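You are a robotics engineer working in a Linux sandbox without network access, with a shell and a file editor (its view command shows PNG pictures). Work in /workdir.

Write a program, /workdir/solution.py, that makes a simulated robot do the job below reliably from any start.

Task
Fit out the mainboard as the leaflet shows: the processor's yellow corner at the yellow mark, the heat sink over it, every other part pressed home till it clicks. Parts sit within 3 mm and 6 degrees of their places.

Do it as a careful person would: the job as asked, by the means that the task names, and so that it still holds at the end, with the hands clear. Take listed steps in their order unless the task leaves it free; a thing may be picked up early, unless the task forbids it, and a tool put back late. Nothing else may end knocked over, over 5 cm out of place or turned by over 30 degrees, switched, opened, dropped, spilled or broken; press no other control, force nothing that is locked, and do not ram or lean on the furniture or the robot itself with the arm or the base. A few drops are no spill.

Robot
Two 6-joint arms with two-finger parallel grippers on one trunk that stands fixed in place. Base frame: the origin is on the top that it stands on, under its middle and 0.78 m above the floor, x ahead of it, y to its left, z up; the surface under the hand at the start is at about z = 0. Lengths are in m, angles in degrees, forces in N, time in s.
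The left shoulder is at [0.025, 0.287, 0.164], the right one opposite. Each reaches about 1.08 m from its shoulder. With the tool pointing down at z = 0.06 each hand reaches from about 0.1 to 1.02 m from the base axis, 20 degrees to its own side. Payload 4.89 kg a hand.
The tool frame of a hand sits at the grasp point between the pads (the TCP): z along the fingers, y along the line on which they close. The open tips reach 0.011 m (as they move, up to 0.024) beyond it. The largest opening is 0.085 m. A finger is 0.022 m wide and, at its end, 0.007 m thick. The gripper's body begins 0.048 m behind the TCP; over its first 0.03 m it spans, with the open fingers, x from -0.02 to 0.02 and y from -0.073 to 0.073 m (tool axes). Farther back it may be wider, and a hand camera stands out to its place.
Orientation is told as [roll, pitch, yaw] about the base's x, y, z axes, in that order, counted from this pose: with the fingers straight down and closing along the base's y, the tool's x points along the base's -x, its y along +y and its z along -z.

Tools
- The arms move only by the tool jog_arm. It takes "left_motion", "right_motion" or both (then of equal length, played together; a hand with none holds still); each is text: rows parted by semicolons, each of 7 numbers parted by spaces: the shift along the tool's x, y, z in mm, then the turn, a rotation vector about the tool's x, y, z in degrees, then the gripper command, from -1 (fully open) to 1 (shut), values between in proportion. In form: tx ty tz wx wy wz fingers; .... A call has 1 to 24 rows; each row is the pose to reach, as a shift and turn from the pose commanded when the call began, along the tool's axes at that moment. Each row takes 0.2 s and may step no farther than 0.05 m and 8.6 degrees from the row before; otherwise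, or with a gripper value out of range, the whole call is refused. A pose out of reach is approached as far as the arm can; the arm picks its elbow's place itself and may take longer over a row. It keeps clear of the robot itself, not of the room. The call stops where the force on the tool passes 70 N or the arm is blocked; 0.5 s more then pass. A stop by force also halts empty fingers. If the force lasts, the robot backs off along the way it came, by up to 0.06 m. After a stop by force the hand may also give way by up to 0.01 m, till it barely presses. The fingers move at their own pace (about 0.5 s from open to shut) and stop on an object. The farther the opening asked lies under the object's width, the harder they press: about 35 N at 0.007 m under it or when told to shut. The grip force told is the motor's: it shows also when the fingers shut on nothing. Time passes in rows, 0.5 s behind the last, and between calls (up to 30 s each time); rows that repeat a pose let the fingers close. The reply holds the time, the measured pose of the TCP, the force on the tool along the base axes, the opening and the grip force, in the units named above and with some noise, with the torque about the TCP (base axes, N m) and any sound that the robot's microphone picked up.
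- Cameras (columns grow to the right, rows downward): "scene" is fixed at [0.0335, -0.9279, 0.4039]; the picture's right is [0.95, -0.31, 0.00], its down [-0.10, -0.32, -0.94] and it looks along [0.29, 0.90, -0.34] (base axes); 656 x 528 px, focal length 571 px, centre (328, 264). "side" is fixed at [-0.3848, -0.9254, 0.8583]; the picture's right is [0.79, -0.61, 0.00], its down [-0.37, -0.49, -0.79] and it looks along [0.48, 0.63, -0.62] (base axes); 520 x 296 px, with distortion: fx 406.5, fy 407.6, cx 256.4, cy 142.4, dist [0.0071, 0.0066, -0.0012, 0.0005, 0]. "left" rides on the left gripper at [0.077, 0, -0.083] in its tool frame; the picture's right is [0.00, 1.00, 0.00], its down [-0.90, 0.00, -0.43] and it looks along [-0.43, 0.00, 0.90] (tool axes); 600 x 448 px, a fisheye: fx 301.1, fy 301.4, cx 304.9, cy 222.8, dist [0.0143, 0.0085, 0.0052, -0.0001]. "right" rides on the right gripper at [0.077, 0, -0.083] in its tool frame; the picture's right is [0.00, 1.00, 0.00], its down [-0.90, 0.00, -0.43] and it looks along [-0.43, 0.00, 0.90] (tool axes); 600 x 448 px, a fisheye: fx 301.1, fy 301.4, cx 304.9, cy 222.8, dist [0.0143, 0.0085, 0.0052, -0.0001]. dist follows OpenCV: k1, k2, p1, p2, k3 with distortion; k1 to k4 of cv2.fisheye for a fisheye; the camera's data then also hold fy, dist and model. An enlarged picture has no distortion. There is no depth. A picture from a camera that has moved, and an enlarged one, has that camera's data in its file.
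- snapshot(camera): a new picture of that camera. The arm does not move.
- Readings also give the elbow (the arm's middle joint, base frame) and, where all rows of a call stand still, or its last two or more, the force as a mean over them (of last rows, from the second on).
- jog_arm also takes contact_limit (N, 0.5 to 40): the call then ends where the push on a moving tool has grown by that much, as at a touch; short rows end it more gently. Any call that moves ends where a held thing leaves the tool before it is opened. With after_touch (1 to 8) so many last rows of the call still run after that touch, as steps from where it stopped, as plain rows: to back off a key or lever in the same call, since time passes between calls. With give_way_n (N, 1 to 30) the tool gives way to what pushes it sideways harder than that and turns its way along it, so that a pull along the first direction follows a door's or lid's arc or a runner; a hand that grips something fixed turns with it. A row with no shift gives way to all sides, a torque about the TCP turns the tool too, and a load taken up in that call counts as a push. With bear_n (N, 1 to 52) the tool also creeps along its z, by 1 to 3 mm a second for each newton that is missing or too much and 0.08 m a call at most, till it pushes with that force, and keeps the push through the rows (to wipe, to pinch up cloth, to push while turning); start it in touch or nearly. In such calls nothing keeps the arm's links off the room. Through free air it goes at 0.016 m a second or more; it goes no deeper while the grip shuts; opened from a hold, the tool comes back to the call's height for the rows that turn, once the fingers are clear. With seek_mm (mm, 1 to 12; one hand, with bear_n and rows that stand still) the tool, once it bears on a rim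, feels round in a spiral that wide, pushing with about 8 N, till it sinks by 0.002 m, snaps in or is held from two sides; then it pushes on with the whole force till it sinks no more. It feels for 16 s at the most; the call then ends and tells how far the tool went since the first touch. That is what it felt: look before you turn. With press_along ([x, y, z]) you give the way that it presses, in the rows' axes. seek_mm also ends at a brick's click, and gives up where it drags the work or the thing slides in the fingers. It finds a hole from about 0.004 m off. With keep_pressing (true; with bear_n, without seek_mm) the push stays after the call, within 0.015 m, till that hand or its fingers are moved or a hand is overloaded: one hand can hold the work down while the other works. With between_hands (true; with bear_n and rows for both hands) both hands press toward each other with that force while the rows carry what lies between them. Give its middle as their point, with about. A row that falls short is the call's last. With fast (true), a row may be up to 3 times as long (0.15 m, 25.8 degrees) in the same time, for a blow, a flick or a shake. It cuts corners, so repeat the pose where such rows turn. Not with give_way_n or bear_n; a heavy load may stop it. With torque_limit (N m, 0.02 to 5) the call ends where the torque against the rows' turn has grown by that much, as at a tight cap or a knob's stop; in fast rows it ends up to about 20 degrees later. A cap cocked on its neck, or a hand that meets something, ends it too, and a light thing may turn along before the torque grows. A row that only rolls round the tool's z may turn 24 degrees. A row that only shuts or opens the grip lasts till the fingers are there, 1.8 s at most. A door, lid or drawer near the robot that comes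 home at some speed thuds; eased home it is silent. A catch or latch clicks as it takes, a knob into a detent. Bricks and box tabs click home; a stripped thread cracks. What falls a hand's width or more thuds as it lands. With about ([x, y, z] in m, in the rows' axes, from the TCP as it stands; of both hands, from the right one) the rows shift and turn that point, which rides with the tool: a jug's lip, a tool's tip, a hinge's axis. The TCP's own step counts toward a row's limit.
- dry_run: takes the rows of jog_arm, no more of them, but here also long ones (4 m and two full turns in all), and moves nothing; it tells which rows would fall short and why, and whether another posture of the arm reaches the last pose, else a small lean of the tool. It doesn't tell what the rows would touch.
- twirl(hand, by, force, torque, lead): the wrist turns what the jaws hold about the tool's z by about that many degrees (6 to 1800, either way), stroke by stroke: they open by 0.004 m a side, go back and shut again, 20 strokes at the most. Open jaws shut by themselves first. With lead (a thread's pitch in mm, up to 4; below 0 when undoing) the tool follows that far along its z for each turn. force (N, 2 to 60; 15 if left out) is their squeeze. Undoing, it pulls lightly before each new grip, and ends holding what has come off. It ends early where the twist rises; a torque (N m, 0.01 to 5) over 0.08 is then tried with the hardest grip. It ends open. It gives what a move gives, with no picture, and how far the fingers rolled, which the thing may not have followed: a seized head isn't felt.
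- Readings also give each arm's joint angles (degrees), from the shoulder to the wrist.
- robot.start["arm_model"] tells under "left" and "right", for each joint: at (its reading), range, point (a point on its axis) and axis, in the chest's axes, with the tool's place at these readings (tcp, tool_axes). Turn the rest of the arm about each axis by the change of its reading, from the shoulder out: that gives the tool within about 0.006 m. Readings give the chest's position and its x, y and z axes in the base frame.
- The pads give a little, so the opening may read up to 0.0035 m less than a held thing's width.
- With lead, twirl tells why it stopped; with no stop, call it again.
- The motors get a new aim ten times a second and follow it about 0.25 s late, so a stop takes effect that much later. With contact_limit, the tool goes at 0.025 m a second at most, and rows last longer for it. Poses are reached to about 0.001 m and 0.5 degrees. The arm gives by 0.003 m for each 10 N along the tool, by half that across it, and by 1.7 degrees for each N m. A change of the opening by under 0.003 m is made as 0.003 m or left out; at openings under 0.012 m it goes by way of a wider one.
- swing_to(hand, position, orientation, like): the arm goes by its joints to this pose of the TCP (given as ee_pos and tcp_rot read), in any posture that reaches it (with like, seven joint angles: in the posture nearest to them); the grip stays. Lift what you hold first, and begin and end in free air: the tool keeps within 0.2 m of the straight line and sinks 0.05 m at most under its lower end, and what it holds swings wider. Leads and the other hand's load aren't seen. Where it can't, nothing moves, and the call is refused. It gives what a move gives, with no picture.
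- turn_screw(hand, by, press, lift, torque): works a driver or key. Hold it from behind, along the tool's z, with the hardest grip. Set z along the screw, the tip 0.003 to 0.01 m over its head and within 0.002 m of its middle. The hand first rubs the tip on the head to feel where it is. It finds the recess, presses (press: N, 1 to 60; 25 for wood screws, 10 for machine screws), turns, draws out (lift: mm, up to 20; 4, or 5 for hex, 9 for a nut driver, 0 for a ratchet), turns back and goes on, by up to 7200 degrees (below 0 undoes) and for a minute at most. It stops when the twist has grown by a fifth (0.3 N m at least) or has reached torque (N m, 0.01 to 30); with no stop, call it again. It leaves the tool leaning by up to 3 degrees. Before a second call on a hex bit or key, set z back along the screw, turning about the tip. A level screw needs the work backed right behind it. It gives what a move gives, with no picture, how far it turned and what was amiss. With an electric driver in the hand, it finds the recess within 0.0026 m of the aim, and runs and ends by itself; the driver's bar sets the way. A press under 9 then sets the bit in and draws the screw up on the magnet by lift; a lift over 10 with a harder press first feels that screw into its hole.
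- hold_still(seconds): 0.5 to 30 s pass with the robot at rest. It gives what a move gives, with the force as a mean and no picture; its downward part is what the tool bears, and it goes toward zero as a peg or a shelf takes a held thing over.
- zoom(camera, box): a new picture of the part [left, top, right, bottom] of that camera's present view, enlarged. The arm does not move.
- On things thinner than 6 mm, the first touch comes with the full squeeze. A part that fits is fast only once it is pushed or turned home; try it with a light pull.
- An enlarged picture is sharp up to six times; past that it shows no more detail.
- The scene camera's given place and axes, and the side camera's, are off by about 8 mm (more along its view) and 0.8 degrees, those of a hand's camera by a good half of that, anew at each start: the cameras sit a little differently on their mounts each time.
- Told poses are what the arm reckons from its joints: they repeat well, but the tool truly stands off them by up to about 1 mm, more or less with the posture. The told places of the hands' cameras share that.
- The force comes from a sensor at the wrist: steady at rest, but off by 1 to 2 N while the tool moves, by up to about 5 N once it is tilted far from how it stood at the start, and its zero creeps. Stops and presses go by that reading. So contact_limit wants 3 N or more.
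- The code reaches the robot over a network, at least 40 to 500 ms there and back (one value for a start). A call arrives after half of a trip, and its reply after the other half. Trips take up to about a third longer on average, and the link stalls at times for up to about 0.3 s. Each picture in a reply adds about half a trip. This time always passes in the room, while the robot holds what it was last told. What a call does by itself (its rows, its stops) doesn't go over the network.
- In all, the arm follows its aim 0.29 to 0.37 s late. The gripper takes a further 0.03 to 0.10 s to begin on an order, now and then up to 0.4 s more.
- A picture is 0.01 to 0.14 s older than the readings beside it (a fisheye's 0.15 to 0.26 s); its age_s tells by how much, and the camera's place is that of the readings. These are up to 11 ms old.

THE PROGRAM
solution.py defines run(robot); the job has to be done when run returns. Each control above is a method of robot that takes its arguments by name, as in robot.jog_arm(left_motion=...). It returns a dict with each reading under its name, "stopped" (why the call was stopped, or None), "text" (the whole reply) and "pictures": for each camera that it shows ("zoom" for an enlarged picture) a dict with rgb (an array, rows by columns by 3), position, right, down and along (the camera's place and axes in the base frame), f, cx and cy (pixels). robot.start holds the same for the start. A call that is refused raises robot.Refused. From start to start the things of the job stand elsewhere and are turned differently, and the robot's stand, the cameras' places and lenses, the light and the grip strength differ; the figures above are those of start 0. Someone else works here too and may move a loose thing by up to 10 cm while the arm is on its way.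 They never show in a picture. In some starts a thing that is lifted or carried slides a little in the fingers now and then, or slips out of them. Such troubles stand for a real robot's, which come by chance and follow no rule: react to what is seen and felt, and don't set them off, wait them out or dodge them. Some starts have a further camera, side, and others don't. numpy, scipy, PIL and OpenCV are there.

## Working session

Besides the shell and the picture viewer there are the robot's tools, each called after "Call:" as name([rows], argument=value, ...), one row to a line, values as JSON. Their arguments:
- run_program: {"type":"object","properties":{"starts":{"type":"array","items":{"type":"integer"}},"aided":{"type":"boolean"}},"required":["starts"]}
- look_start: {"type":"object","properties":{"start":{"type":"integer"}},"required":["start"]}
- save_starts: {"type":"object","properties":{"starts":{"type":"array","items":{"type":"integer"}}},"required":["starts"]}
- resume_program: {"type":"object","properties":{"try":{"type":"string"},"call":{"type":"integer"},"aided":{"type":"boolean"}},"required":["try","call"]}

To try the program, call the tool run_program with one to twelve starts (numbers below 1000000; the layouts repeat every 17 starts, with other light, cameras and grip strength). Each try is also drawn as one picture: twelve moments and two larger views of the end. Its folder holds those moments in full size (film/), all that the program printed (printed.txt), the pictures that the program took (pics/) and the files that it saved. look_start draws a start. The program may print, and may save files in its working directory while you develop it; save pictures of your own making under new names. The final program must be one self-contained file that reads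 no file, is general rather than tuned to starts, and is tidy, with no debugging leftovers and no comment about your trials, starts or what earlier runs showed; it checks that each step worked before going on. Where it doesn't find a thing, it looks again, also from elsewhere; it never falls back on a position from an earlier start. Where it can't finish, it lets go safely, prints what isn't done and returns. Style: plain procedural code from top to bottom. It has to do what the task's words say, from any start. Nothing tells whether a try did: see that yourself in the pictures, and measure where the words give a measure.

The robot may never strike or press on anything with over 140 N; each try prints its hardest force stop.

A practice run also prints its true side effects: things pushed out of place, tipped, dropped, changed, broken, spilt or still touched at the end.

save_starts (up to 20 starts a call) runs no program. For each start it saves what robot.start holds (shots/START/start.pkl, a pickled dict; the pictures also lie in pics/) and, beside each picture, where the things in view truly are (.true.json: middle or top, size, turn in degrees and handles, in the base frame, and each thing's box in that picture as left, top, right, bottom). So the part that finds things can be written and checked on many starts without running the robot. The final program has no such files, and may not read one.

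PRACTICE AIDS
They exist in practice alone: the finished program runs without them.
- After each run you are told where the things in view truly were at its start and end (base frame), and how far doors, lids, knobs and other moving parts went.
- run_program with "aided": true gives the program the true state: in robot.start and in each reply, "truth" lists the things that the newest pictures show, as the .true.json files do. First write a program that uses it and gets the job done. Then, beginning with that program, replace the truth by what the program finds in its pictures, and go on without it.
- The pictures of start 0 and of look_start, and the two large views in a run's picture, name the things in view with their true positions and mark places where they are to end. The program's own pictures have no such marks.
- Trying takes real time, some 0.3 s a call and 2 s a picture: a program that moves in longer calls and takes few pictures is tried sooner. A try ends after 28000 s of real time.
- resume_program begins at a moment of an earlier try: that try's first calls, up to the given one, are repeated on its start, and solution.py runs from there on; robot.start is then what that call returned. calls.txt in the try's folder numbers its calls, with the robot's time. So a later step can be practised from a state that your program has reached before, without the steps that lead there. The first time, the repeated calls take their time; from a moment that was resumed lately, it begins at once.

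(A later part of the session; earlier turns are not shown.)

```bash
cd /workdir && cat grid.py | head -30; python3 grid.py /tmp/g.png 3 520 runs/034_start77/055_hand_coincella.jpg runs/034_start77/056_seated_coincella.jpg runs/034_start77/056_seated_coincellb.jpg runs/034_start77/057_seated_coincella.jpg runs/034_start77/059_close_coincella.jpg runs/034_start77/066_close_coincella.jpg; cat dbg.py
```

```text
import cv2,numpy as np,sys
# usage: grid.py out cols size [flip] files...
out,cols,size=sys.argv[1],int(sys.argv[2]),int(sys.argv[3]); fs=sys.argv[4:]; flip=False
if fs[0]=='flip': flip=True; fs=fs[1:]
ims=[]
for f in fs:
    im=cv2.imread(f)
    if flip: im=np.ascontiguousarray(im[::-1,::-1])
    s=size/max(im.shape[:2]); im=cv2.resize(im,None,fx=s,fy=s,interpolation=cv2.INTER_AREA if s<1 else cv2.INTER_CUBIC)
    cv2.putText(im,f.split('/')[-1][:-4],(3,14),0,0.5,(0,255,255),1)
    ims.append(im)
H=max(i.shape[0] for i in ims); W=max(i.shape[1] for i in ims)
ims=[np.pad(i,((0,H-i.shape[0]),(0,W-i.shape[1]),(0,0))) for i in ims]
while len(ims)%cols: ims.append(np.zeros_like(ims[0]))
cv2.imwrite(out,np.vstack([np.hstack(ims[i:i+cols]) for i in range(0,len(ims),cols)]))

# ==== DEV ONLY
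import pickle,time,re,os
np.set_printoptions(suppress=True,precision=2,linewidth=200)
def overlay(view,items,scale=1,gain=1.3):
    im=(255*(view['rgb'][:,:,::-1]/255.)**(1/gain)).astype('u1'); im=cv2.resize(im,None,fx=scale,fy=scale,interpolation=cv2.INTER_CUBIC)
    for it in items:
        shape,pose=it[:2]; col=it[2] if len(it)>2 else (255,0,255)
        for u in project(view,apply(pose,shape['points'][visible_edges(shape,pose,view)])):
            u=(u+.5)*scale-.5; cv2.circle(im,(int(u[0]*16),int(u[1]*16)),12,col,-1,cv2.LINE_AA,4)
    return im
def save(tag,v):
    d={k:x for k,x in v.items() if k not in('edges','tints','rgb')}; d['jpg']=cv2.imencode('.jpg',v['rgb'][:,:,::-1],[1,97])[1]
    d['things']={n:dict(t) for n,t in things.items()}; d['held']=dict(held); d['gains']=dict(gains)
    pickle.dump(d,open(tag+'.pkl','wb'))
def keep(tag,view,items=()):
    save(tag,view); cv2.imwrite(tag+'.jpg',overlay(view,items))
def P(T): return to_step(T)
LIMIT=[3400]; COUNT=[0]; PLAIN=('mount','fingers','note'); LASTFIND=[None]; SEEN=set()
def log(*a):
    with open('log.txt','a') as f: print(f"[{now['reply']['clock']:.0f}]",*[round(float(x),2) if isinstance(x,float) else x for x in a],file=f)
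def short(n): return n.replace(' heat sink','').replace('memory ','').replace('push ','').replace(' ','')
TRUE={'memory stick':'red memory stick','fan':'processor fan','blue card':'video adapter','yellow card':'network adapter'}
def err(name,T):
    k=NAMES[name]; m=apply(T,KINDS[k]['middle']); tr=now['reply'].get('truth') or []
    if isinstance(tr,dict): tr=tr.get('things',[])
    c=sorted([t for t in tr if t['name']==TRUE.get(k,k)],key=lambda t:np.linalg.norm(np.array(t['centre'])*1000-m))
    return ('TRUE-', (np.array(c[0]['centre'])*1000-m).round(1),'tilt',c[0].get('tilt')) if c else ()
def DEBUG(tag,*a):
    r=now['reply']
    if r['clock']>LIMIT[0]: LIMIT[0]=1e9; log('TIME LIMIT'); raise now['robot'].Refused('time')
    if tag=='save': COUNT[0]+=1; save(f'{COUNT[0]:03d}_{a[0]}',a[1])
    elif tag in PLAIN:
        log(tag,*a)
        if a and isinstance(a[0],str) and a[0] in('DONE','missing'):
            pickle.dump(dict(things=things,mount=mount,gains=gains,fitted=fitted,now={k:v for k,v in now.items() if k not in('robot','reply')},clock=r['clock'],cpu=time.process_time()),open(f'state{len(fitted):02d}.pk','wb'))
    elif tag=='find':
        LASTFIND[0]=sorted([round(float(t[0]),2) for t in a[1]],reverse=True)[:3]
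        if LASTFIND[0][0]<.55: log('find',a[0],LASTFIND[0])
    elif tag=='close':
        name,views=a; COUNT[0]+=1; f=f"{COUNT[0]:03d}_close_{short(name)}"; T=things[name]['pose']
        log(f,len(views),LASTFIND[0],'at',middle_of(name).round(1),'up',T[:3,2],'x',T[:3,0],*err(name,T))
        for k,v in enumerate(views[:6]): v['name']=name; keep(f+'abcdef'[k],v,[(KINDS[NAMES[name]]['shape'],T)])
    elif tag=='change':
        v,before,ch=a; COUNT[0]+=1; save(f'{COUNT[0]:03d}_change',v); cv2.imwrite(f'{COUNT[0]:03d}_changeb.jpg',np.hstack([v['rgb'][:,:,::-1]//(2-ch[:,:,None]),before[:,:,::-1]]))
    elif tag=='plan':
        name,plan,fx,places=a
        log('== PLAN',name,*((plan[0],plan[1]['way'],'cost %.2f'%plan[1]['cost'],'to',fx,P(places[plan[3]]).round(0)) if plan else ('NONE',)),'cpu %.0f'%time.process_time())
    elif len(a)==4:
        name,view,pose,score=a; COUNT[0]+=1; f=f"{COUNT[0]:03d}_{tag}_{short(name)}"
        log(f,'moved',P(shift(*-middle_of(name))@pose@inverse(things[name]['pose'])@shift(*middle_of(name))).round(1),'score %.2f'%score,*err(name,pose),*(('before',*err(name,things[name]['pose'])) if tag=='hand' and err(name,pose) else ()))
        for k,v in enumerate(view if isinstance(view,list) else [view]):
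            v['name']=name; v['fitted']=pose; keep(f+'abc'[k],v,[(KINDS[things[name]['kind']]['shape'],pose)])
    else:
        hand=a[0]; heard=[l for l in r['text'].split('\n') if l.startswith('heard')]; st=r.get('stopped') or ''
        st='touch' if 'changed by as much' in st else st[:160]
        log(tag,tool_of(hand)[:3,3].round(1),'F',np.array(r[hand+'_wrist_force']),'w %.1f'%opening_of(hand),*heard,st,P(inverse(a[1])@tool_of(hand)@held[hand][1]).round(1) if len(a)>1 and held[hand] else "")
        if tag in('sought','lost'): log('   TEXT:',' | '.join(l for l in r['text'].split('\n') if not re.match(r'(left_|right_|chest|clock)',l))[:400])
_ra=robot_agrees
def robot_agrees(hand,poses):
    ok=_ra(hand,poses)
    if not ok:
        key=(hand,tuple(poses[-1][:3,3].round(0)),round(now['reply']['clock']))
        if key not in SEEN:
            SEEN.add(key); some=[poses[n] for n in np.unique(np.linspace(0,len(poses)-1,24).round().astype(int))]
            log('disagrees',hand,aim_of(hand)[:3,3].round(0),'->',poses[-1][:3,3].round(0),len(poses),now['robot'].dry_run(**rows_text(hand,some))['text'][22:200])
    return ok
_jog=jog
def jog(hand,poses,opening=None,**o):
    st=_jog(hand,poses,opening,**o); t=now['reply']['text']
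    if st and ('contact_limit' not in o and 'bear_n' not in o or 'changed by' not in st and 'bear_n' not in o) or ('heard' in t and 'snap' not in t): log('!! jog',hand,st,[l for l in t.split('\n') if l.startswith('heard')],tool_of(hand)[:3,3].round(0),[l[:200] for l in t.split('\n') if 'short' in l])
    return st
```

```bash
cd /workdir && cat src/i_handle.py
```

```text
# ---------------------------------------------------------------- handling one part

clicked = set()  # the names of the parts that have been heard to click home
overlooked = {}  # by name: where a part wasn't made out when it was to be gripped; if it is found there again, it is there
SLIDES = ([(down, 0, swing) for down in (0, 3, 6, 9, 12, 15) for swing in (0, 7, -7, 15, -15)]
          + [(down, aside, swing) for down in (0, 3, 6) for aside in (2.5, -2.5) for swing in (0, 7, -7)]
          + [(down, 0, swing) for down in (0, 3) for swing in (23, -23, 31, -31)])  # how a part may slide in the fingers
SAGS = [(sag, twist) for sag in np.arange(0, 10, 1.5) for twist in (0, 2, -2)]  # how a card may sag from a pinch of its bracket
TIPS = dict(pose=DOWN @ shift(z=-tip_ahead(0)), width=0, way=None)  # the shut finger tips on a spot, as a grasp


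def widest_opening(tool, width, around, spares=(14, 10, 7, 4.5)):
    """How far the fingers can open round a part without coming nearer to other things than need be."""
    rooms = [gap(carried(tool, finger_solids(width, min(WIDEST, width + spare))), around, 2.5) for spare in spares]
    return min(WIDEST, width + next(spare for spare, room in zip(spares, rooms) if room > rooms[-1] - 0.1))


def back_off(hand, distance=45.0):
    return slide(hand, aim_of(hand) @ shift(z=-distance), 15)


def rise(hand, height, **options):
    return slide(hand, shift(z=height) @ aim_of(hand), 8, **options)


def height_over(hand, pose):
    return (tool_of(hand) - pose)[2, 3]


def close_up(hand, name):
    return zoom(hand, ball(middle_of(name), 1.15 * KINDS[things[name]["kind"]]["radius"] + 4))


def force_on(hand):
    return np.array(call("hold_still", seconds=0.5)[hand + "_wrist_force"])


def stand_comes_along(hand, name):
    """Whether the stand from which a part has just been lifted hangs on it."""
    stands = [stand for stand in FIXTURES[1:] if stand in things and gap(solids_of(name), solids_of(stand), 2) < 2]
    if not stands or "stands" not in HANDLING[NAMES[name]]:
        return False
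    load = (now["unladen"] - force_on(hand))[2]
    DEBUG("note", "load", load)
    return load > 3 or load > 1.4 and not see_fixture(hand, stands[0], things[name]["pose"][:3, 3])


def grip(name, hand, grasp):
    """Shuts the fingers on a part. Gives what went wrong, or None."""
    tool = things[name]["pose"] @ grasp["pose"]
    opening_asked[hand] = widest_opening(tool, grasp["width"], standing_about([name]))
    trouble = travel(hand, tool @ shift(z=-45), [tool])
    if trouble:
        return trouble
    view, now["unladen"] = close_up(hand, name), force_on(hand)
    pose, score = fit_thing(name, [view], (0.7, 0.7, 0.4, 0.5, 0.5, 1), shift(*middle_of(name)),
                            round_about(things[name]["pose"]), 1 if in_hand(name) else 0.65)
    DEBUG("pre", name, view, pose, score)
    seen = score > 0.22 and filled(NAMES[name], pose, [outline_view(view, name)]) > 0.55 - 0.5 * max(0.0, score - 0.4)
    if not (seen or in_hand(name) or np.linalg.norm(overlooked.get(name, np.inf) - middle_of(name)) < 3):
        overlooked[name] = middle_of(name)
        return "not where it was"
    things[name]["pose"] = pose
    tool = pose @ grasp["pose"]
    if slide(hand, tool, 15, contact_limit=7):
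        if to_step(inverse(tool) @ tool_of(hand))[2] < -2.5:
            DEBUG("blocked", hand)
            back_off(hand)
            return "something in the way"
        rise(hand, 0.7)
    DEBUG("down", hand)
    set_fingers(hand, grasp["width"] - 12 if grasp["width"] > 30 else 0)
    DEBUG("shut", hand)
    if not -3 < opening_of(hand) - grasp["width"] < 2 or opening_of(hand) < 0.6:
        set_fingers(hand, widest_opening(tool, max(grasp["width"], opening_of(hand)), standing_about([name])))
        back_off(hand)
        dropped.update([] if is_upright(name) else [name])
        return "missed"
    off = to_step(inverse(tool_of(hand)) @ tool)
    held[hand] = name, from_step(off * [1, 0, 1, 0, 1, 0]) @ inverse(grasp["pose"])
    things[name]["pose"] = tool_of(hand) @ held[hand][1]
    view = with_covers(close_up(hand, name), name)
    DEBUG("save", "ref", view)
    grip_width[hand], grip_edges[hand] = opening_of(hand), edges_on(KINDS[NAMES[name]]["shape"], things[name]["pose"], view)
    handled.add(name)
    return None


def take(name, hand, grasp):
    """Picks a part up, or takes it over from the other hand. Gives what went wrong, or None."""
    trouble, tool = grip(name, hand, grasp), aim_of(hand)
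    if trouble:
        return trouble
    if held[OTHER[hand]]:
        let_go(OTHER[hand])
        park(OTHER[hand], ASIDE)
    trouble = rise(hand, 25, contact_limit=8)
    DEBUG("lifted", hand)
    if still_holds(hand) and trouble and height_over(hand, tool) < 6:
        jog(hand, [tool])
        let_go(hand)
        return "sits fast"
    if still_holds(hand) and stand_comes_along(hand, name):
        slide(hand, tool, 5, contact_limit=7)
        let_go(hand)
        return "its stand comes along"
    return trouble if still_holds(hand) else "slipped out"


def still_holds(hand):
    """Tells whether the part is in the fingers. If it has slipped out, it is taken to lie below them."""
    if held[hand] and opening_of(hand) < max(0.5 * grip_width[hand], grip_width[hand] - 7):
        name = held[hand][0]
        things[name]["pose"], held[hand] = tool_of(hand) @ held[hand][1], None
        things[name]["pose"][2, 3] -= middle_of(name)[2] - 12
        things[name]["doubtful"] = True
        dropped.add(name)
        DEBUG("lost", hand)
    return held[hand] is not None


def see_in_hand(hand, from_aside=False):
    """Brings what is known of the held part's place in the fingers up to date, for it may have slid.

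    The edges that it showed when it was gripped tell how far, or else its shape as the other hand sees it from aside.
    """
    name, tool, from_aside = held[hand][0], tool_of(hand), from_aside and not held[OTHER[hand]]
    shape, pads = KINDS[NAMES[name]]["shape"], tool @ shift(z=15)
    before = things[name]["pose"] = tool @ held[hand][1]
    views = look_round(OTHER[hand], outline_of(name), name) if from_aside else []
    views = [with_covers(view, name) for view in [close_up(hand, name), *views]]
    if from_aside:
        park(OTHER[hand], ASIDE)
        now["hand"] = hand
    starts = [shift(z=-down) @ pads @ shift(aside) @ turn(EY, swing) @ inverse(pads) @ before for down, aside, swing in SLIDES]
    slid, _ = best_fit(shape if views[1:] else grip_edges[hand], starts, views, (1, 0.2, 1.2, 0.7, 3, 0.7), pads, 0.8)
    if views[1:]:
        hinge = frame(pads[:3, 3], before[:3, 0], before[:3, 2])
        starts = [hinge @ turn(EX, sag) @ turn(EZ, twist) @ inverse(hinge) @ pose for pose in (slid, before) for sag, twist in SAGS]
        slid, _ = best_fit(shape, starts, views, (1, 0.5, 1.2, 2, 3, 2), pads, 0.95, (3, 2, 1.2, 0.7, 0.5))
    pose, score = fit_edges(shape, slid, views, (0.5, 0.15, 0.7, 0.5, 2, 0.5), axes=pads)
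    DEBUG("note", "slid", to_step(inverse(pads) @ slid @ inverse(before) @ pads).round(1), _, len(grip_edges[hand]["points"]))
    DEBUG("hand", name, views, pose, score)
    things[name]["pose"] = pose
    held[hand] = name, inverse(tool) @ pose


def see_fixture(hand, fixture, spot):
    """Brings the fixture's pose up to date, as the hand sees it from where it is. Tells whether it is there."""
    view = zoom(hand, ball(spot, 75))
    pose, score = fit_thing(fixture, [view], (0.7, 0.7, 0.4, 0.1, 0.1, 0.2), shift(*spot), reaches=(1.5, 1.0, 0.7, 0.5))
    DEBUG("seat", fixture, view, pose, score)
    if score > 0.25:
        things[fixture]["pose"] = pose
    return score > 0.25


def press(hand, force, **options):
    """Pushes straight down. The arm would spring outward under the load, so the tool is drawn in meanwhile."""
    inward = unit((apply(MIRROR[hand], SHOULDER) - aim_of(hand)[:3, 3]) * [1, 1, 0]) * (0 if options else 0.05 * force)
    jog(hand, [shift(*share * inward) @ aim_of(hand) for share in (0.2, 0.6, 1, 1, 1)], bear_n=force,
        press_along=[float(n) for n in -tool_of(hand)[2, :3]], **options)
    DEBUG("press", hand)


def press_home(hand, travel_left):
    """Presses harder each time, till it clicks or the tool has sunk farther than the part can. Tells whether it clicked."""
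    clicks, start = now["clicks"], aim_of(hand)
    for force in (33, 42, 50):
        press(hand, force)
        if now["clicks"] > clicks or -height_over(hand, start) > travel_left + 1.5:
            break
        jog(hand, [shift(*(start - aim_of(hand))[:2, 3]) @ aim_of(hand)])
    return now["clicks"] > clicks


def let_go(hand):
    name, tool = held[hand][0], tool_of(hand)
    things[name]["pose"] = tool @ held[hand][1]
    held[hand] = None
    dropped.discard(name)
    set_fingers(hand, widest_opening(tool, opening_of(hand), standing_about([name]), (10, 7, 4.5)))
    DEBUG("open", hand)
    back_off(hand)


def hover(hand, fixture, place, from_aside, followed=False):
    """Brings the held part over its place on a fixture or on the bench, and looks at both. Gives what went wrong, or None."""
    name = held[hand][0]
    above = shift(z=HANDLING[NAMES[name]]["entry"] + 16)
    trouble = travel(hand, above @ placed_on(fixture, place)[0] @ inverse(held[hand][1]))
    if not still_holds(hand) or trouble:
        return trouble or "slipped out"
    if fixture and not (see_fixture(hand, fixture, placed_on(fixture, place)[0, :3, 3]) or fixture == "board" or followed):
        return hover(hand, fixture, place, from_aside, True) if follow(fixture) and still_holds(hand) else "its place is gone"
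    see_in_hand(hand, from_aside)
    tool = placed_on(fixture, place)[0] @ inverse(held[hand][1])
    lowest, around = shift(z=HANDLING[NAMES[name]].get("short", 0.7)) @ tool, standing_about()
    if gap(carried(lowest, finger_solids(*[grip_width[hand]] * 2)), around) < -1.5 or arm_room(hand, lowest, around) < -4:
        return "has slid in the fingers"
    return travel(hand, above @ tool) if np.abs(to_step(inverse(above @ tool) @ tool_of(hand))).max() > 5 else None


def put(hand, fixture, place, home=False, wary=False):
    """Sets the held part down at its place on a fixture or on the bench; with home, presses it till it clicks.

    With wary, and always for a card, the other hand first looks at how it is held. Gives what went wrong, or None.
    """
    trouble = hover(hand, fixture, place, bool(fixture) and (wary or "card" in held[hand][0]))
    if not still_holds(hand) or trouble:
        return trouble or "slipped out"
    name, seat, clicks = held[hand][0], placed_on(fixture, place)[0], now["clicks"]
    handling, tool = HANDLING[NAMES[name]], seat @ inverse(held[hand][1])
    short, entered = handling.get("short", 1.0), max(handling["entry"] - 1, handling.get("short", 1.0))
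    trouble = slide(hand, shift(z=handling["entry"] + 4) @ tool, 6, contact_limit=7)
    if trouble or "blocked" in (slide(hand, shift(z=-4 if fixture else -8) @ tool, 3, contact_limit=5) or ""):
        rise(hand, 10)
        return "something in the way"
    if not still_holds(hand):
        return "slipped out"
    DEBUG("touch", hand, seat)
    if fixture and height_over(hand, tool) > short:
        press(hand, 9)
        DEBUG("light", hand, seat)
        if height_over(hand, tool) > entered:
            press(hand, 10, seek_mm=3)
            DEBUG("sought", hand, seat)
    if fixture and now["clicks"] <= clicks and not -2.6 < height_over(hand, tool) < entered:
        rise(hand, 20)
        return "doesn't go in"
    if home and now["clicks"] <= clicks and "short" not in handling:
        press_home(hand, height_over(hand, tool))
        DEBUG("pressed", hand, seat)
    let_go(hand)
    if home and now["clicks"] > clicks:
        clicked.add(name)
    return None


def set_down(hand):
    """Puts the held part on a stand or on the bench, wherever that can be done as it is held."""
    name = held[hand][0]
    for fixture, places in [free_stands(name)] * (not riders) + [lying_places(name)]:
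        poses, drawbacks = placed_on(fixture, places), np.zeros(len(places))
        for attempt in range(3):
            if not still_holds(hand):
                return
            grasp = dict(pose=inverse(held[hand][1]), width=grip_width[hand], way=None)
            number = cheapest_reach(hand, grasp, shift(z=0.7) @ poses, lean_costs(poses, grasp, 72, 1.5) + drawbacks,
                                    all_round(hand), joints_of(hand)[5], {})[1]
            if number is not None:
                DEBUG("note", "setting down", fixture, poses[number][:3, 3])
                put(hand, fixture, places[number], wary=attempt > 0)
                drawbacks[number] = np.inf
    if still_holds(hand):
        slide(hand, shift(z=-tool_of(hand)[2, 3]) @ aim_of(hand), contact_limit=5)
        let_go(hand)


def carry(name, plan, fixture, places, home=False):
    """Moves a part as planned; if that fails, it is set down elsewhere. Gives what went wrong, or None."""
    hand, grasp, spin, number = plan
    things[name]["pose"] = things[name]["pose"] @ spin
    trouble = take(name, hand, grasp)
    for wary in (False, True):
        if still_holds(hand):
            trouble = put(hand, fixture, places[number], home, wary)
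            if trouble: DEBUG("note", "put failed", trouble)
    if still_holds(hand):
        set_down(hand)
    return trouble


def hand_over(name):
    """Stands up a part that lies flat: one hand holds it out by its edges, the other takes it to its stand.

    Tells whether a way to do that was found.
    """
    plan = plan_hand_over(name)
    if plan is None:
        return False
    giver, grasp, meeting, offers = plan
    DEBUG("note", "HAND OVER", giver, grasp["way"], to_step(meeting), len(offers))
    if take(name, giver, grasp) is None and travel(giver, meeting @ grasp["pose"]) is None and still_holds(giver):
        see_in_hand(giver)
        now["hand"] = OTHER[giver]
        for offer in offers[:4]:
            if held[giver]:
                trouble = take(name, OTHER[giver], offer)
                DEBUG("note", "offer", offer["way"], trouble)
    for hand in HANDS:
        if still_holds(hand):
            set_down(hand)
    return True


def wriggle_free(hand, name, other):
    """Pulls the card in this hand away from the one in the other hand, twisting it to and fro. Tells whether it came free."""
    start, way = tool_of(hand), unit((middle_of(name) - middle_of(other)) * [1, 1, 0])
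    joint = inverse(start) @ shift(*(middle_of(name) + middle_of(other)) / 2)
    for _ in range(20):
        rows = [aim_of(hand) @ joint @ turn(EZ, 10 * np.sin(n * np.pi / 4)) @ inverse(joint) for n in range(17)]
        jog(hand, rows, bear_n=44, press_along=[float(n) for n in way @ tool_of(hand)[:3, :3]])
        DEBUG("wriggled", hand)
        DEBUG("other", OTHER[hand])
        if not (still_holds(hand) and still_holds(OTHER[hand])):
            return False
        if way @ (tool_of(hand) - start)[:3, 3] > 65:
            return True
    return False


def pull_apart(name, other):
    """Parts two cards that touch: one hand holds out the first; if the other comes along, the other hand pulls it off.

    Tells whether a way to do that was found.
    """
    plan = plan_parting(name, other)
    if plan is None:
        return False
    hand, grasp, meeting, offer = plan
    lay, trouble = things[other]["pose"], take(name, hand, grasp)
    riders[other] = inverse(things[name]["pose"] @ grasp["pose"]) @ lay
    if not trouble and travel(hand, meeting @ grasp["pose"]) is None and still_holds(hand):
        things[name]["pose"], things[other]["pose"] = tool_of(hand) @ held[hand][1], tool_of(hand) @ riders[other]
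        if grip(other, OTHER[hand], offer) is None and wriggle_free(OTHER[hand], other, name):
            riders.clear()
        elif held[hand] and held[OTHER[hand]]:
            let_go(OTHER[hand])
    for side in (OTHER[hand], hand):
        if still_holds(side):
            set_down(side)
    if riders.pop(other, None) is not None:
        things[other]["pose"] = lay
    return True


def hover_tips(name, spots, costs, pinched=False):
    """Brings the finger tips of a hand over one of these poses at a part, shut or ready to pinch its edge.

    Gives the hand and the number of the spot, or None and None.
    """
    for hand in (now["hand"], OTHER[now["hand"]]):
        number = cheapest_reach(hand, TIPS, shift(z=1) @ spots, costs, all_round(hand, [name]), joints_of(hand)[5], {})[1]
        if number is not None:
            tool = spots[number] @ TIPS["pose"]
            opening_asked[hand] = widest_opening(tool, 3, standing_about([name]), (22, 14, 8)) if pinched else 0
            if travel(hand, shift(z=20) @ tool) is None:
                return hand, number
    return None, None


def push_in(name, seat):
    """Presses a part that is in its seat home with the finger tips; a card is pinched upright by its edge for that.

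    Tells whether it clicked.
    """
    form, pinched = KINDS[things[name]["kind"]], "card" in name
    top = form["top"] - 2.8 if pinched else form["middle"][2] + form["size"][2] / 2 - 0.1
    spots = shift(z=(things[name]["pose"] - seat)[2, 3] + top) @ seat @ np.array(QUARTERS[1::2] if pinched else SPINS)
    hand, number = hover_tips(name, spots, np.zeros(len(spots)), pinched)
    if hand is None:
        return False
    tool, clicks, opening = spots[number] @ TIPS["pose"], now["clicks"], opening_asked[hand]
    slide(hand, tool if pinched else shift(z=-3) @ tool, 5, contact_limit=5)
    DEBUG("tips", hand)
    set_fingers(hand, 0)
    DEBUG("shut", hand)
    if now["clicks"] <= clicks and opening_of(hand) < 4.5:
        press_home(hand, HANDLING[things[name]["kind"]]["entry"])
    set_fingers(hand, opening / 2)
    back_off(hand)
    return now["clicks"] > clicks


def nudge(name):
    """Pushes a part that the fingers can't get round toward free room, with their tips. Tells whether it went easily."""
    middle, around, pose, radius = middle_of(name), standing_about([name]), things[name]["pose"], KINDS[NAMES[name]]["radius"]
    corners = apply(pose, KINDS[NAMES[name]]["shape"]["corners"]) - middle
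    low, top = corners[:, 2].min(), corners[:, 2].max()
    walls = around[around[:, 2] + extents(around)[:, 2] > middle[2] + low + 1]
    probes = [rod(point, point + 0.1 * EZ, 0)[None] for point in outline_of(name)]
    pushes = []
    for spin in turn(EZ, heading(pose[:3, 0])) @ np.array(SPINS if radius < 40 else QUARTERS):
        steps = [shift(*length * spin[:3, 0]) for length in range(0, 51, 5)]
        tight = np.array([gap(carried(step, solids_of(name)), walls, 1) for step in steps])
        rooms = np.array([np.mean([gap(carried(step, probe), walls, 22) for probe in probes]) for step in steps])
        for height in (low + 1.6, 0, top - 1.6):
            spot = shift(*middle) @ spin @ shift(-radius - 15, 0, height)
            for _ in range(5):
                fingers = carried(spot @ TIPS["pose"], finger_solids(0, 0))
                spot = spot @ shift(gap(fingers, solids_of(name), 99) - 2)
            blocked = (tight < tight[0] - 1) | [gap(carried(step, fingers), around, 1) < 0.3 for step in steps]
            gains = np.where(np.cumsum(blocked) > 0, -99, rooms - rooms[0] - 0.05 * np.arange(len(steps)))
            if gains.max() > 0.5:
                pushes.append((0.1 * abs(height) - gains.max(), spot, steps[np.argmax(gains)]))
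    if not pushes:
        return False
    costs, spots, steps = (np.array(column) for column in zip(*pushes))
    hand, number = hover_tips(name, spots, costs)
    if hand is None:
        return False
    tool = spots[number] @ TIPS["pose"]
    DEBUG("note", "nudge", to_step(spots[number]), steps[number][:3, 3], costs[number])
    stuck = slide(hand, tool, 6, contact_limit=4)
    if not stuck:
        at_rest = force_on(hand)
        stuck = any(slide(hand, pose, 5, contact_limit=5) or np.linalg.norm(force_on(hand) - at_rest) > 2.2
                    for pose in line(tool, steps[number] @ tool, 8))
        things[name]["pose"] = shift(*(tool_of(hand) - tool)[:2, 3]) @ things[name]["pose"]
        DEBUG("nudged", hand)
        slide(hand, shift(*-2 * unit(steps[number][:3, 3])) @ aim_of(hand))
    back_off(hand)
    return not stuck
```

View /tmp/g.png

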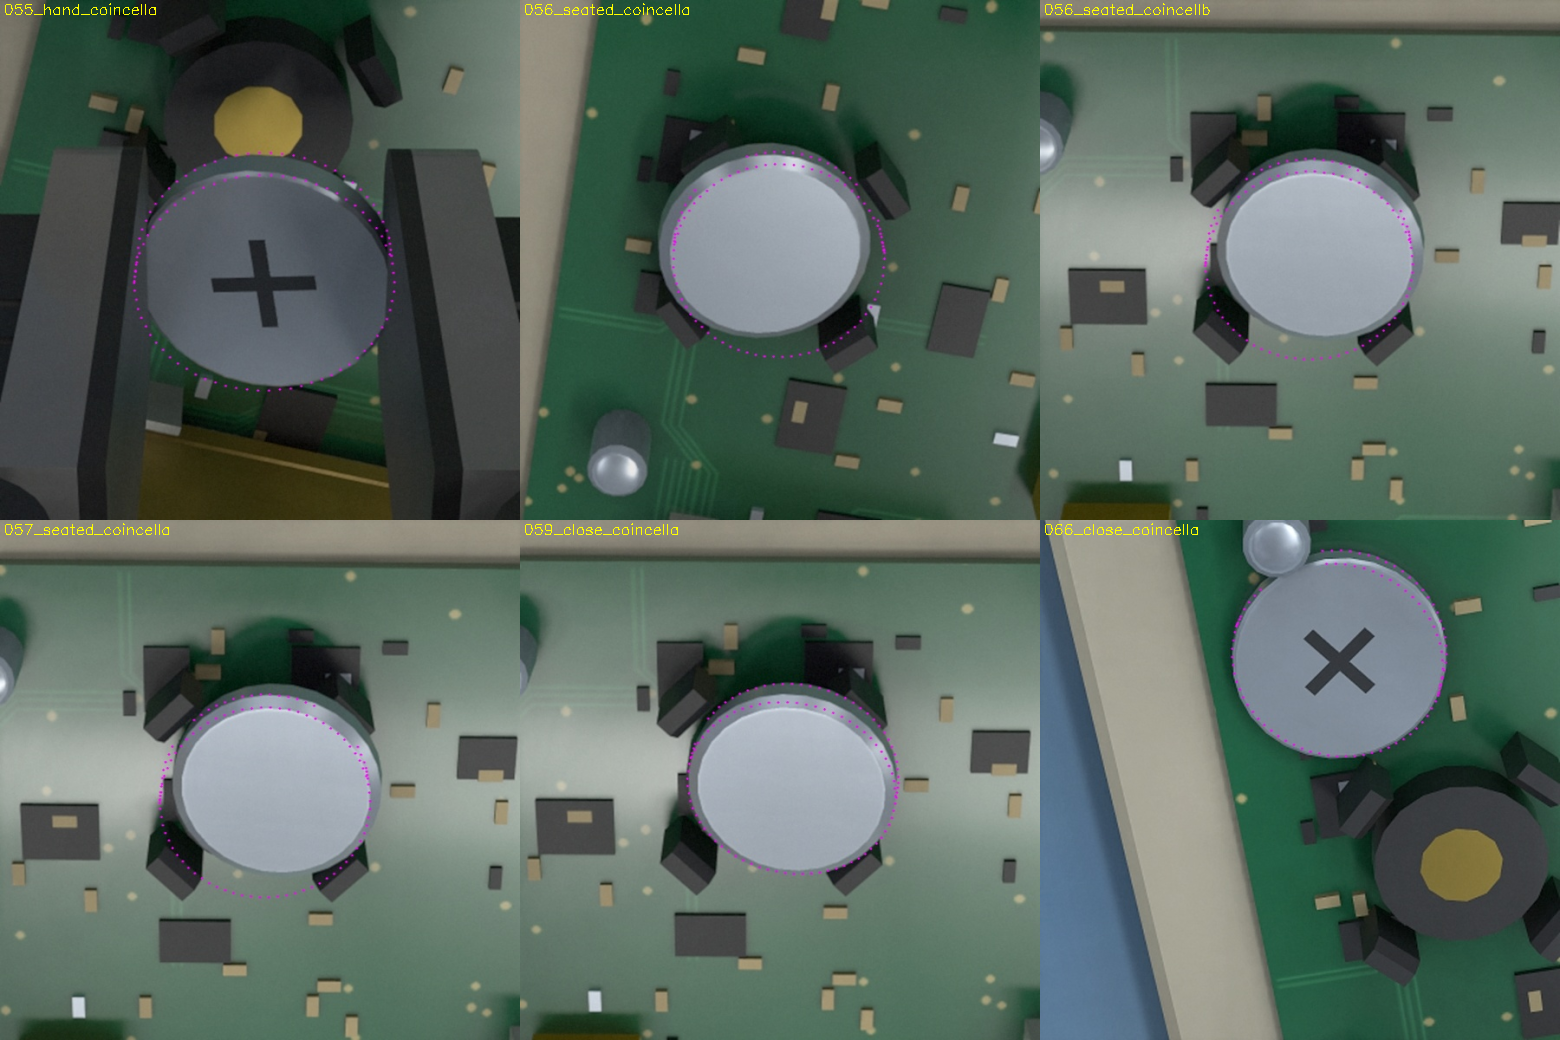

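```bash
cd /workdir && cat src/j_job.py
```

```text
# ---------------------------------------------------------------- keeping track of things

first_views = []  # the bench as it was at the start


def nearer_hand(point):
    return now["hand"] if abs(point[1]) < 130 or held[now["hand"]] else "left" if point[1] > 0 else "right"


def find_all(views, names):
    """Looks for these things all over the bench; for those still missing once more, when the rest is known."""
    missing = list(names)
    for _ in range(2):
        missing = [name for name in missing if not find(name, views, *bench_area())]
    return missing


def look_over_bench():
    """Gets to know the cameras and the bench. Gives the names of the things that weren't found."""
    views = {hand: survey(hand) for hand in HANDS}
    for hand in HANDS:
        set_gains(hand, views[hand])
    both = views["right"] + views["left"]
    centre = board_middle(both)
    for hand in [] if centre is None else HANDS[::-1]:
        if not calibrate(hand, centre, views[hand]):
            calibrate(hand, centre + [-15, 10, 0], views[hand])
    for view in both:
        view["pose"] = view["tool"] @ mount[view["hand"]]
        DEBUG("save", "sur", view)
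    first_views.extend(dict(view) for view in both)
    missing = find_all(both, NAMES)
    return missing and find_all(survey("right", 70) + survey("left", 70), missing)


def settle(name):
    """Spins a round part's frame till its x points up. A part alone on the bench lies flat on it, unless it is a card."""
    if HANDLING.get(NAMES[name], {}).get("turns") is SPINS:
        things[name]["pose"] = things[name]["pose"] @ turn(EZ, heading(things[name]["pose"][2, :3]))
    pose, corners = things[name]["pose"], KINDS[NAMES[name]]["shape"]["corners"]
    flat = levelled(NAMES[name], pose)
    if (NAMES[name] in HANDLING and "card" not in name and flat[2, :3] @ pose[2, :3] > 0.95
            and apply(pose, corners)[:, 2].min() < 3 and gap(solids_of(name), on_bench([name]), 3) > 2):
        things[name]["pose"] = shift(z=-apply(flat, corners)[:, 2].min()) @ flat


def look_closely(name):
    """Looks at a thing from two sides, again if it isn't where it was taken to be. Tells whether it is there."""
    for _ in range(3):
        centre, radius = middle_of(name), KINDS[NAMES[name]]["radius"]
        hand = nearer_hand(centre)
        views = look_round(hand, outline_of(name), name) or look_round(OTHER[hand], outline_of(name), name)
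        found = bool(views) and find(name, views, centre - 1.5 * radius - 25, centre + 1.5 * radius + 25)
        DEBUG("close", name, views)
        settle(name)
        if not found or np.linalg.norm(middle_of(name) - centre) < 0.4 * radius + 10:
            return found
    return False


def search_views(name, attempt):
    """New pictures in which to look for a thing, and the corners of where to look; wider at each attempt."""
    DEBUG("note", "searching", name, attempt)
    if attempt >= 2:
        return changes_since(first_views) if attempt == 2 else survey("right", 70) + survey("left", 70), *bench_area()
    centre = middle_of(name) * [1, 1, 0]
    patch = level_grid(centre - 90, centre + 91, 10, 45).reshape(-1, 3)
    views = look_round(nearer_hand(centre), patch, name, 3, 230) if attempt else changes_since(best_views(first_views, patch, 4))
    return views, centre - 200, centre + 200


def search(name):
    """Looks for a thing round about where it was, then all over the bench. Tells whether it was found."""
    before = things.get(name)
    for attempt in range(0 if before else 2, 4):
        views, low, high = search_views(name, attempt)
        for _ in range(3):
            if not find(name, views, low, high, 0.35):
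                break
            DEBUG("close", name, views)
            guess = things[name]["pose"]
            if look_closely(name):
                return True
            for view in views:
                tints_of(view)[silhouette(view, guess, KINDS[NAMES[name]]["shape"]["corners"]) > 0] = TINTS.index("mat")
            del things[name]
            things.update({name: before} if before else {})
    return False


def parts_on(fixture):
    return [name for name in loose_near(solids_of(fixture), 2, dropped) if middle_of(name)[2] > 12]


def follow(fixture):
    """Makes sure of where a fixture is, and tells whether it is there. What stands on it is taken to have moved with it."""
    before, parts = things[fixture]["pose"], parts_on(fixture)
    found = look_closely(fixture) or search(fixture)
    for name in parts:
        things[name]["pose"] = things[fixture]["pose"] @ inverse(before) @ things[name]["pose"]
    return found


def locate(name):
    """Makes sure of where a part is. If it has left its place on a stand, the stand may have been moved with it."""
    if name not in things or things[name].get("doubtful"):
        return search(name)
    before, stands = things[name], [stand for stand in FIXTURES[1:] if stand in things and name in parts_on(stand)]
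    found = look_closely(name)
    if stands and not (found and np.abs(things[name]["pose"] - before["pose"]).max() < 6):
        things[name] = before
        follow(stands[0])
        found = look_closely(name)
    return found or search(name)


def seat_offset(name, step):
    """How the part stands off its seat, in the seat's frame, where it is turned as near to it as it may be."""
    kind_name, fixture, place = step
    off = inverse(things[fixture]["pose"] @ place) @ things[name]["pose"]
    if HANDLING[kind_name]["turns"] is SPINS:
        return to_step(frame(off[:3, 3], EX, off[:3, 2]))
    return min((to_step(off @ other) for other in HANDLING[kind_name]["turns"]), key=lambda step: np.linalg.norm(step[3:]))


def in_seat(name, step):
    off = seat_offset(name, step)
    return np.hypot(*off[:2]) < 3 and off[2] < HANDLING[step[0]]["entry"] + 1 and np.linalg.norm(off[3:]) < 12


def lies_flush(name, step):
    off = seat_offset(name, step)
    return np.hypot(*off[:2]) < 2 and off[2] < 1.5 and np.linalg.norm(off[3:]) < 4


def see_seated(name, step):
    """Looks at a part that has been set on its seat. Tells whether it is in it."""
    views = look_round(now["hand"], outline_of(name), name)
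    seat = things[name]["pose"] @ inverse(from_step(seat_offset(name, step)))
    pose, score = fit_thing(name, views, (1, 1, 1.5, 2, 2, 2), shift(*middle_of(name)), [seat, shift(z=2.5) @ seat], 1)
    DEBUG("seated", name, views, pose, score)
    things[name]["pose"] = pose
    DEBUG("note", "offset", seat_offset(name, step))
    return score > (0.3 if name in clicked else 0.45) and in_seat(name, step)


# ---------------------------------------------------------------- deciding what to do next


def loose_near(solids, within, but):
    """The names of the loose parts that come this near to some solids, the nearest first."""
    gaps = {name: gap(solids, solids_of(name), within) for name in things
            if NAMES[name] in HANDLING and name not in fitted and name not in but and not in_hand(name)}
    return sorted((name for name in gaps if gaps[name] < within), key=gaps.get)


def first_move(name, fixture, seats, stops, shunned):
    """The first move on a way to the part's seat with these stops: a plan, the fixture and the places on it; or None."""
    if not stops:
        plan = plan_move(name, things[fixture]["pose"] @ seats, HANDLING[NAMES[name]].get("lean", 22), shunned)
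        return plan and (plan, fixture, seats)
    before = things[name]["pose"]
    stand, places = stops[0](name)
    poses = placed_on(stand, places)
    drawbacks = 3.0 * (stops[0] is lying_places) * (np.linalg.norm((poses - before)[:, :3, 3], axis=1) < 50)
    for _ in range(24 if stops[0] is lying_places else 4):
        plan = plan_move(name, poses, 72, shunned, drawbacks)
        if plan is None:
            break
        things[name]["pose"] = poses[plan[3]]
        onward = first_move(name, fixture, seats, stops[1:], ())
        things[name]["pose"] = before
        if onward:
            return plan, stand, places
        apart = np.abs(poses @ np.array(HANDLING[NAMES[name]]["turns"])[:, None] - poses[plan[3]])
        drawbacks += 2.0 * (apart[..., :3, :3].max(axis=(2, 3)).min(axis=0) < 0.1) + 1.0 * (apart[0, :, :3, 3].max(axis=1) < 30)
    return None


def next_move(name, fixture, seats, shunned, bench_first):
    """The first move on the shortest way to the part's seat: straight there, or by way of a stand, the bench or both."""
    ways = [(), (free_stands,), (lying_places, free_stands)]
    ways.insert(1 if bench_first else 3, (lying_places,))
    moves = (first_move(name, fixture, seats, stops, shunned) for stops in ways)
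    return next(filter(None, moves), None) or tipping_move(name, shunned)


def clear_away(name, spared=()):
    """Moves a part out of the way: to its stand if that can be done, else to a free spot. Tells whether it did."""
    if not locate(name):
        return False
    if uncover(name, spared):
        return True
    stand, places = free_stands(name)
    plan = None
    if stand and not is_upright(name) and "card" not in name:
        plan = plan_move(name, placed_on(stand, places), 72)
    if plan is None:
        stand, places = lying_places(name)
        plan = plan_move(name, places, 72)
    DEBUG("plan", name, plan, stand, places)
    return plan is not None and carry(name, plan, stand, places) is None and locate(name)


def uncover(name, spared=()):
    """Frees a part of another that lies on it or is wedged into it. Tells whether anything was moved."""
    for other in loose_near(solids_of(name), 1.0, [name, *spared]):
        if "card" in name and "card" in other and locate(other) and gap(solids_of(name), solids_of(other)) < 1:
            lower, upper = sorted((name, other), key=lambda card: middle_of(card)[2])
            if pull_apart(upper, lower) or pull_apart(lower, upper):
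                return True
        if middle_of(other)[2] > middle_of(name)[2] + 2 and clear_away(other, [*spared, name]):
            return True
    return False


def make_room(name, fixture, seats):
    """Moves a loose part that may be what keeps this one from being moved, or else nudges this one. Tells whether it did."""
    own = KINDS[NAMES[name]]["solids"]
    stand, places = HANDLING[NAMES[name]].get("stands", (None, []))
    at_stands = [carried(things[stand]["pose"] @ place, own) for place in places
                 if stand in things and not is_upright(name)]
    needed = np.vstack([solids_of(name), carried(things[fixture]["pose"] @ seats[0], own)] + at_stands)
    return (any(clear_away(other) for other in loose_near(needed, 30, [name]))
            or (name in dropped or not is_upright(name)) and nudge(name))


def finish_seating(name, step):
    """Sees to it that a part that has been set on its seat is right home. Tells whether it is."""
    for pushes in range(3):
        if not see_seated(name, step):
            dropped.add(name)
            if not (locate(name) and in_seat(name, step)):
                clicked.discard(name)
                return False
        dropped.discard(name)
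        if not HANDLING[step[0]]["clicks"]:
            return lies_flush(name, step)
        if name in clicked or pushes == 2:
            return name in clicked
        if push_in(name, things[step[1]]["pose"] @ step[2]):
            clicked.add(name)


def is_over_board(name):
    return gap(rod(middle_of(name), middle_of(name) * [1, 1, 0], 0)[None], solids_of("board"), 1) < 1


def do_step(step):
    """Brings a part of this step's kind to its seat, by as many moves as it takes. Tells whether it is home."""
    kind_name, fixture, place = step
    seats = place @ np.array(HANDLING[kind_name]["turns"])
    spare = [name for name in NAMES if NAMES[name] == kind_name and name not in fitted]
    shunned, put_off = {name: [] for name in spare}, set()
    for attempt in range(30):
        name = min(spare, key=lambda name: (name not in things, name in put_off, len(shunned[name]) // 2, name not in dropped,
                                            name in things and -things[name]["pose"][2, 2].round()))
        if not locate(name):
            spare.remove(name)
            if not spare:
                return False
            continue
        if uncover(name):
            continue
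        move = next_move(name, fixture, seats, shunned[name], "card" in name and attempt % 5 < 2)
        if move is None and lies_flush(name, step):
            fitted[name] = step
            return True
        if move is None and kind_name == "memory stick" and hand_over(name):
            continue
        if move is None and name not in put_off and len(spare) > 1 and not is_over_board(name):
            DEBUG("note", "no move; put off", name)
            put_off.add(name)
            continue
        if move is None:
            DEBUG("note", "no move", name)
            shunned[name].append(None)
            if not make_room(name, fixture, seats) and shunned[name].count(None) > 2:
                return False
            continue
        DEBUG("plan", name, *move)
        trouble = carry(name, *move, home=move[1] == fixture and HANDLING[kind_name]["clicks"])
        if trouble: DEBUG("note", "TROUBLE", name, trouble)
        if in_seat(name, step) if trouble == "sits fast" else not trouble and move[1] == fixture and finish_seating(name, step):
            fitted[name] = step
            return True
        hand, way = move[0][0], move[0][1]["way"]
        if trouble in ("fell short", "no way there"):
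            shunned[name] += [hand, (hand, way), (hand, way)]
        else:
            shunned[name] = shunned[name] + [(hand, way)] if trouble or move[1] == fixture else []
    return False


def processor_lies_right():
    """The processor doesn't click, and nothing holds it till the heat sink is on; so it is looked at once more then."""
    return see_seated("processor", fitted["processor"]) and lies_flush("processor", fitted["processor"])


def do_job(undone):
    """Works through these steps, and strikes out those that are done."""
    while undone and "board" in things:
        if undone[0][0] == "round heat sink" and not processor_lies_right() and not do_step(fitted.pop("processor")):
            undone.insert(0, JOB[0])
            return
        if not do_step(undone[0]):
            return
        DEBUG("note", "DONE", undone[0][0])
        undone.pop(0)


def run(robot):
    now.update(robot=robot, reply=robot.start, hand=None)
    undone = list(JOB)
    try:
        missing = look_over_bench()
        DEBUG("note", "missing", missing)
        do_job(undone)
    except robot.Refused as refusal:
        print("The robot refused a call:", refusal)
    for hand in HANDS:
        if still_holds(hand):
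            set_down(hand)
        opening_asked[hand] = WIDEST
        park(hand, ASIDE)
    print("Not done: " + ", ".join(step[0] for step in undone) if undone else "All parts are fitted.")
```

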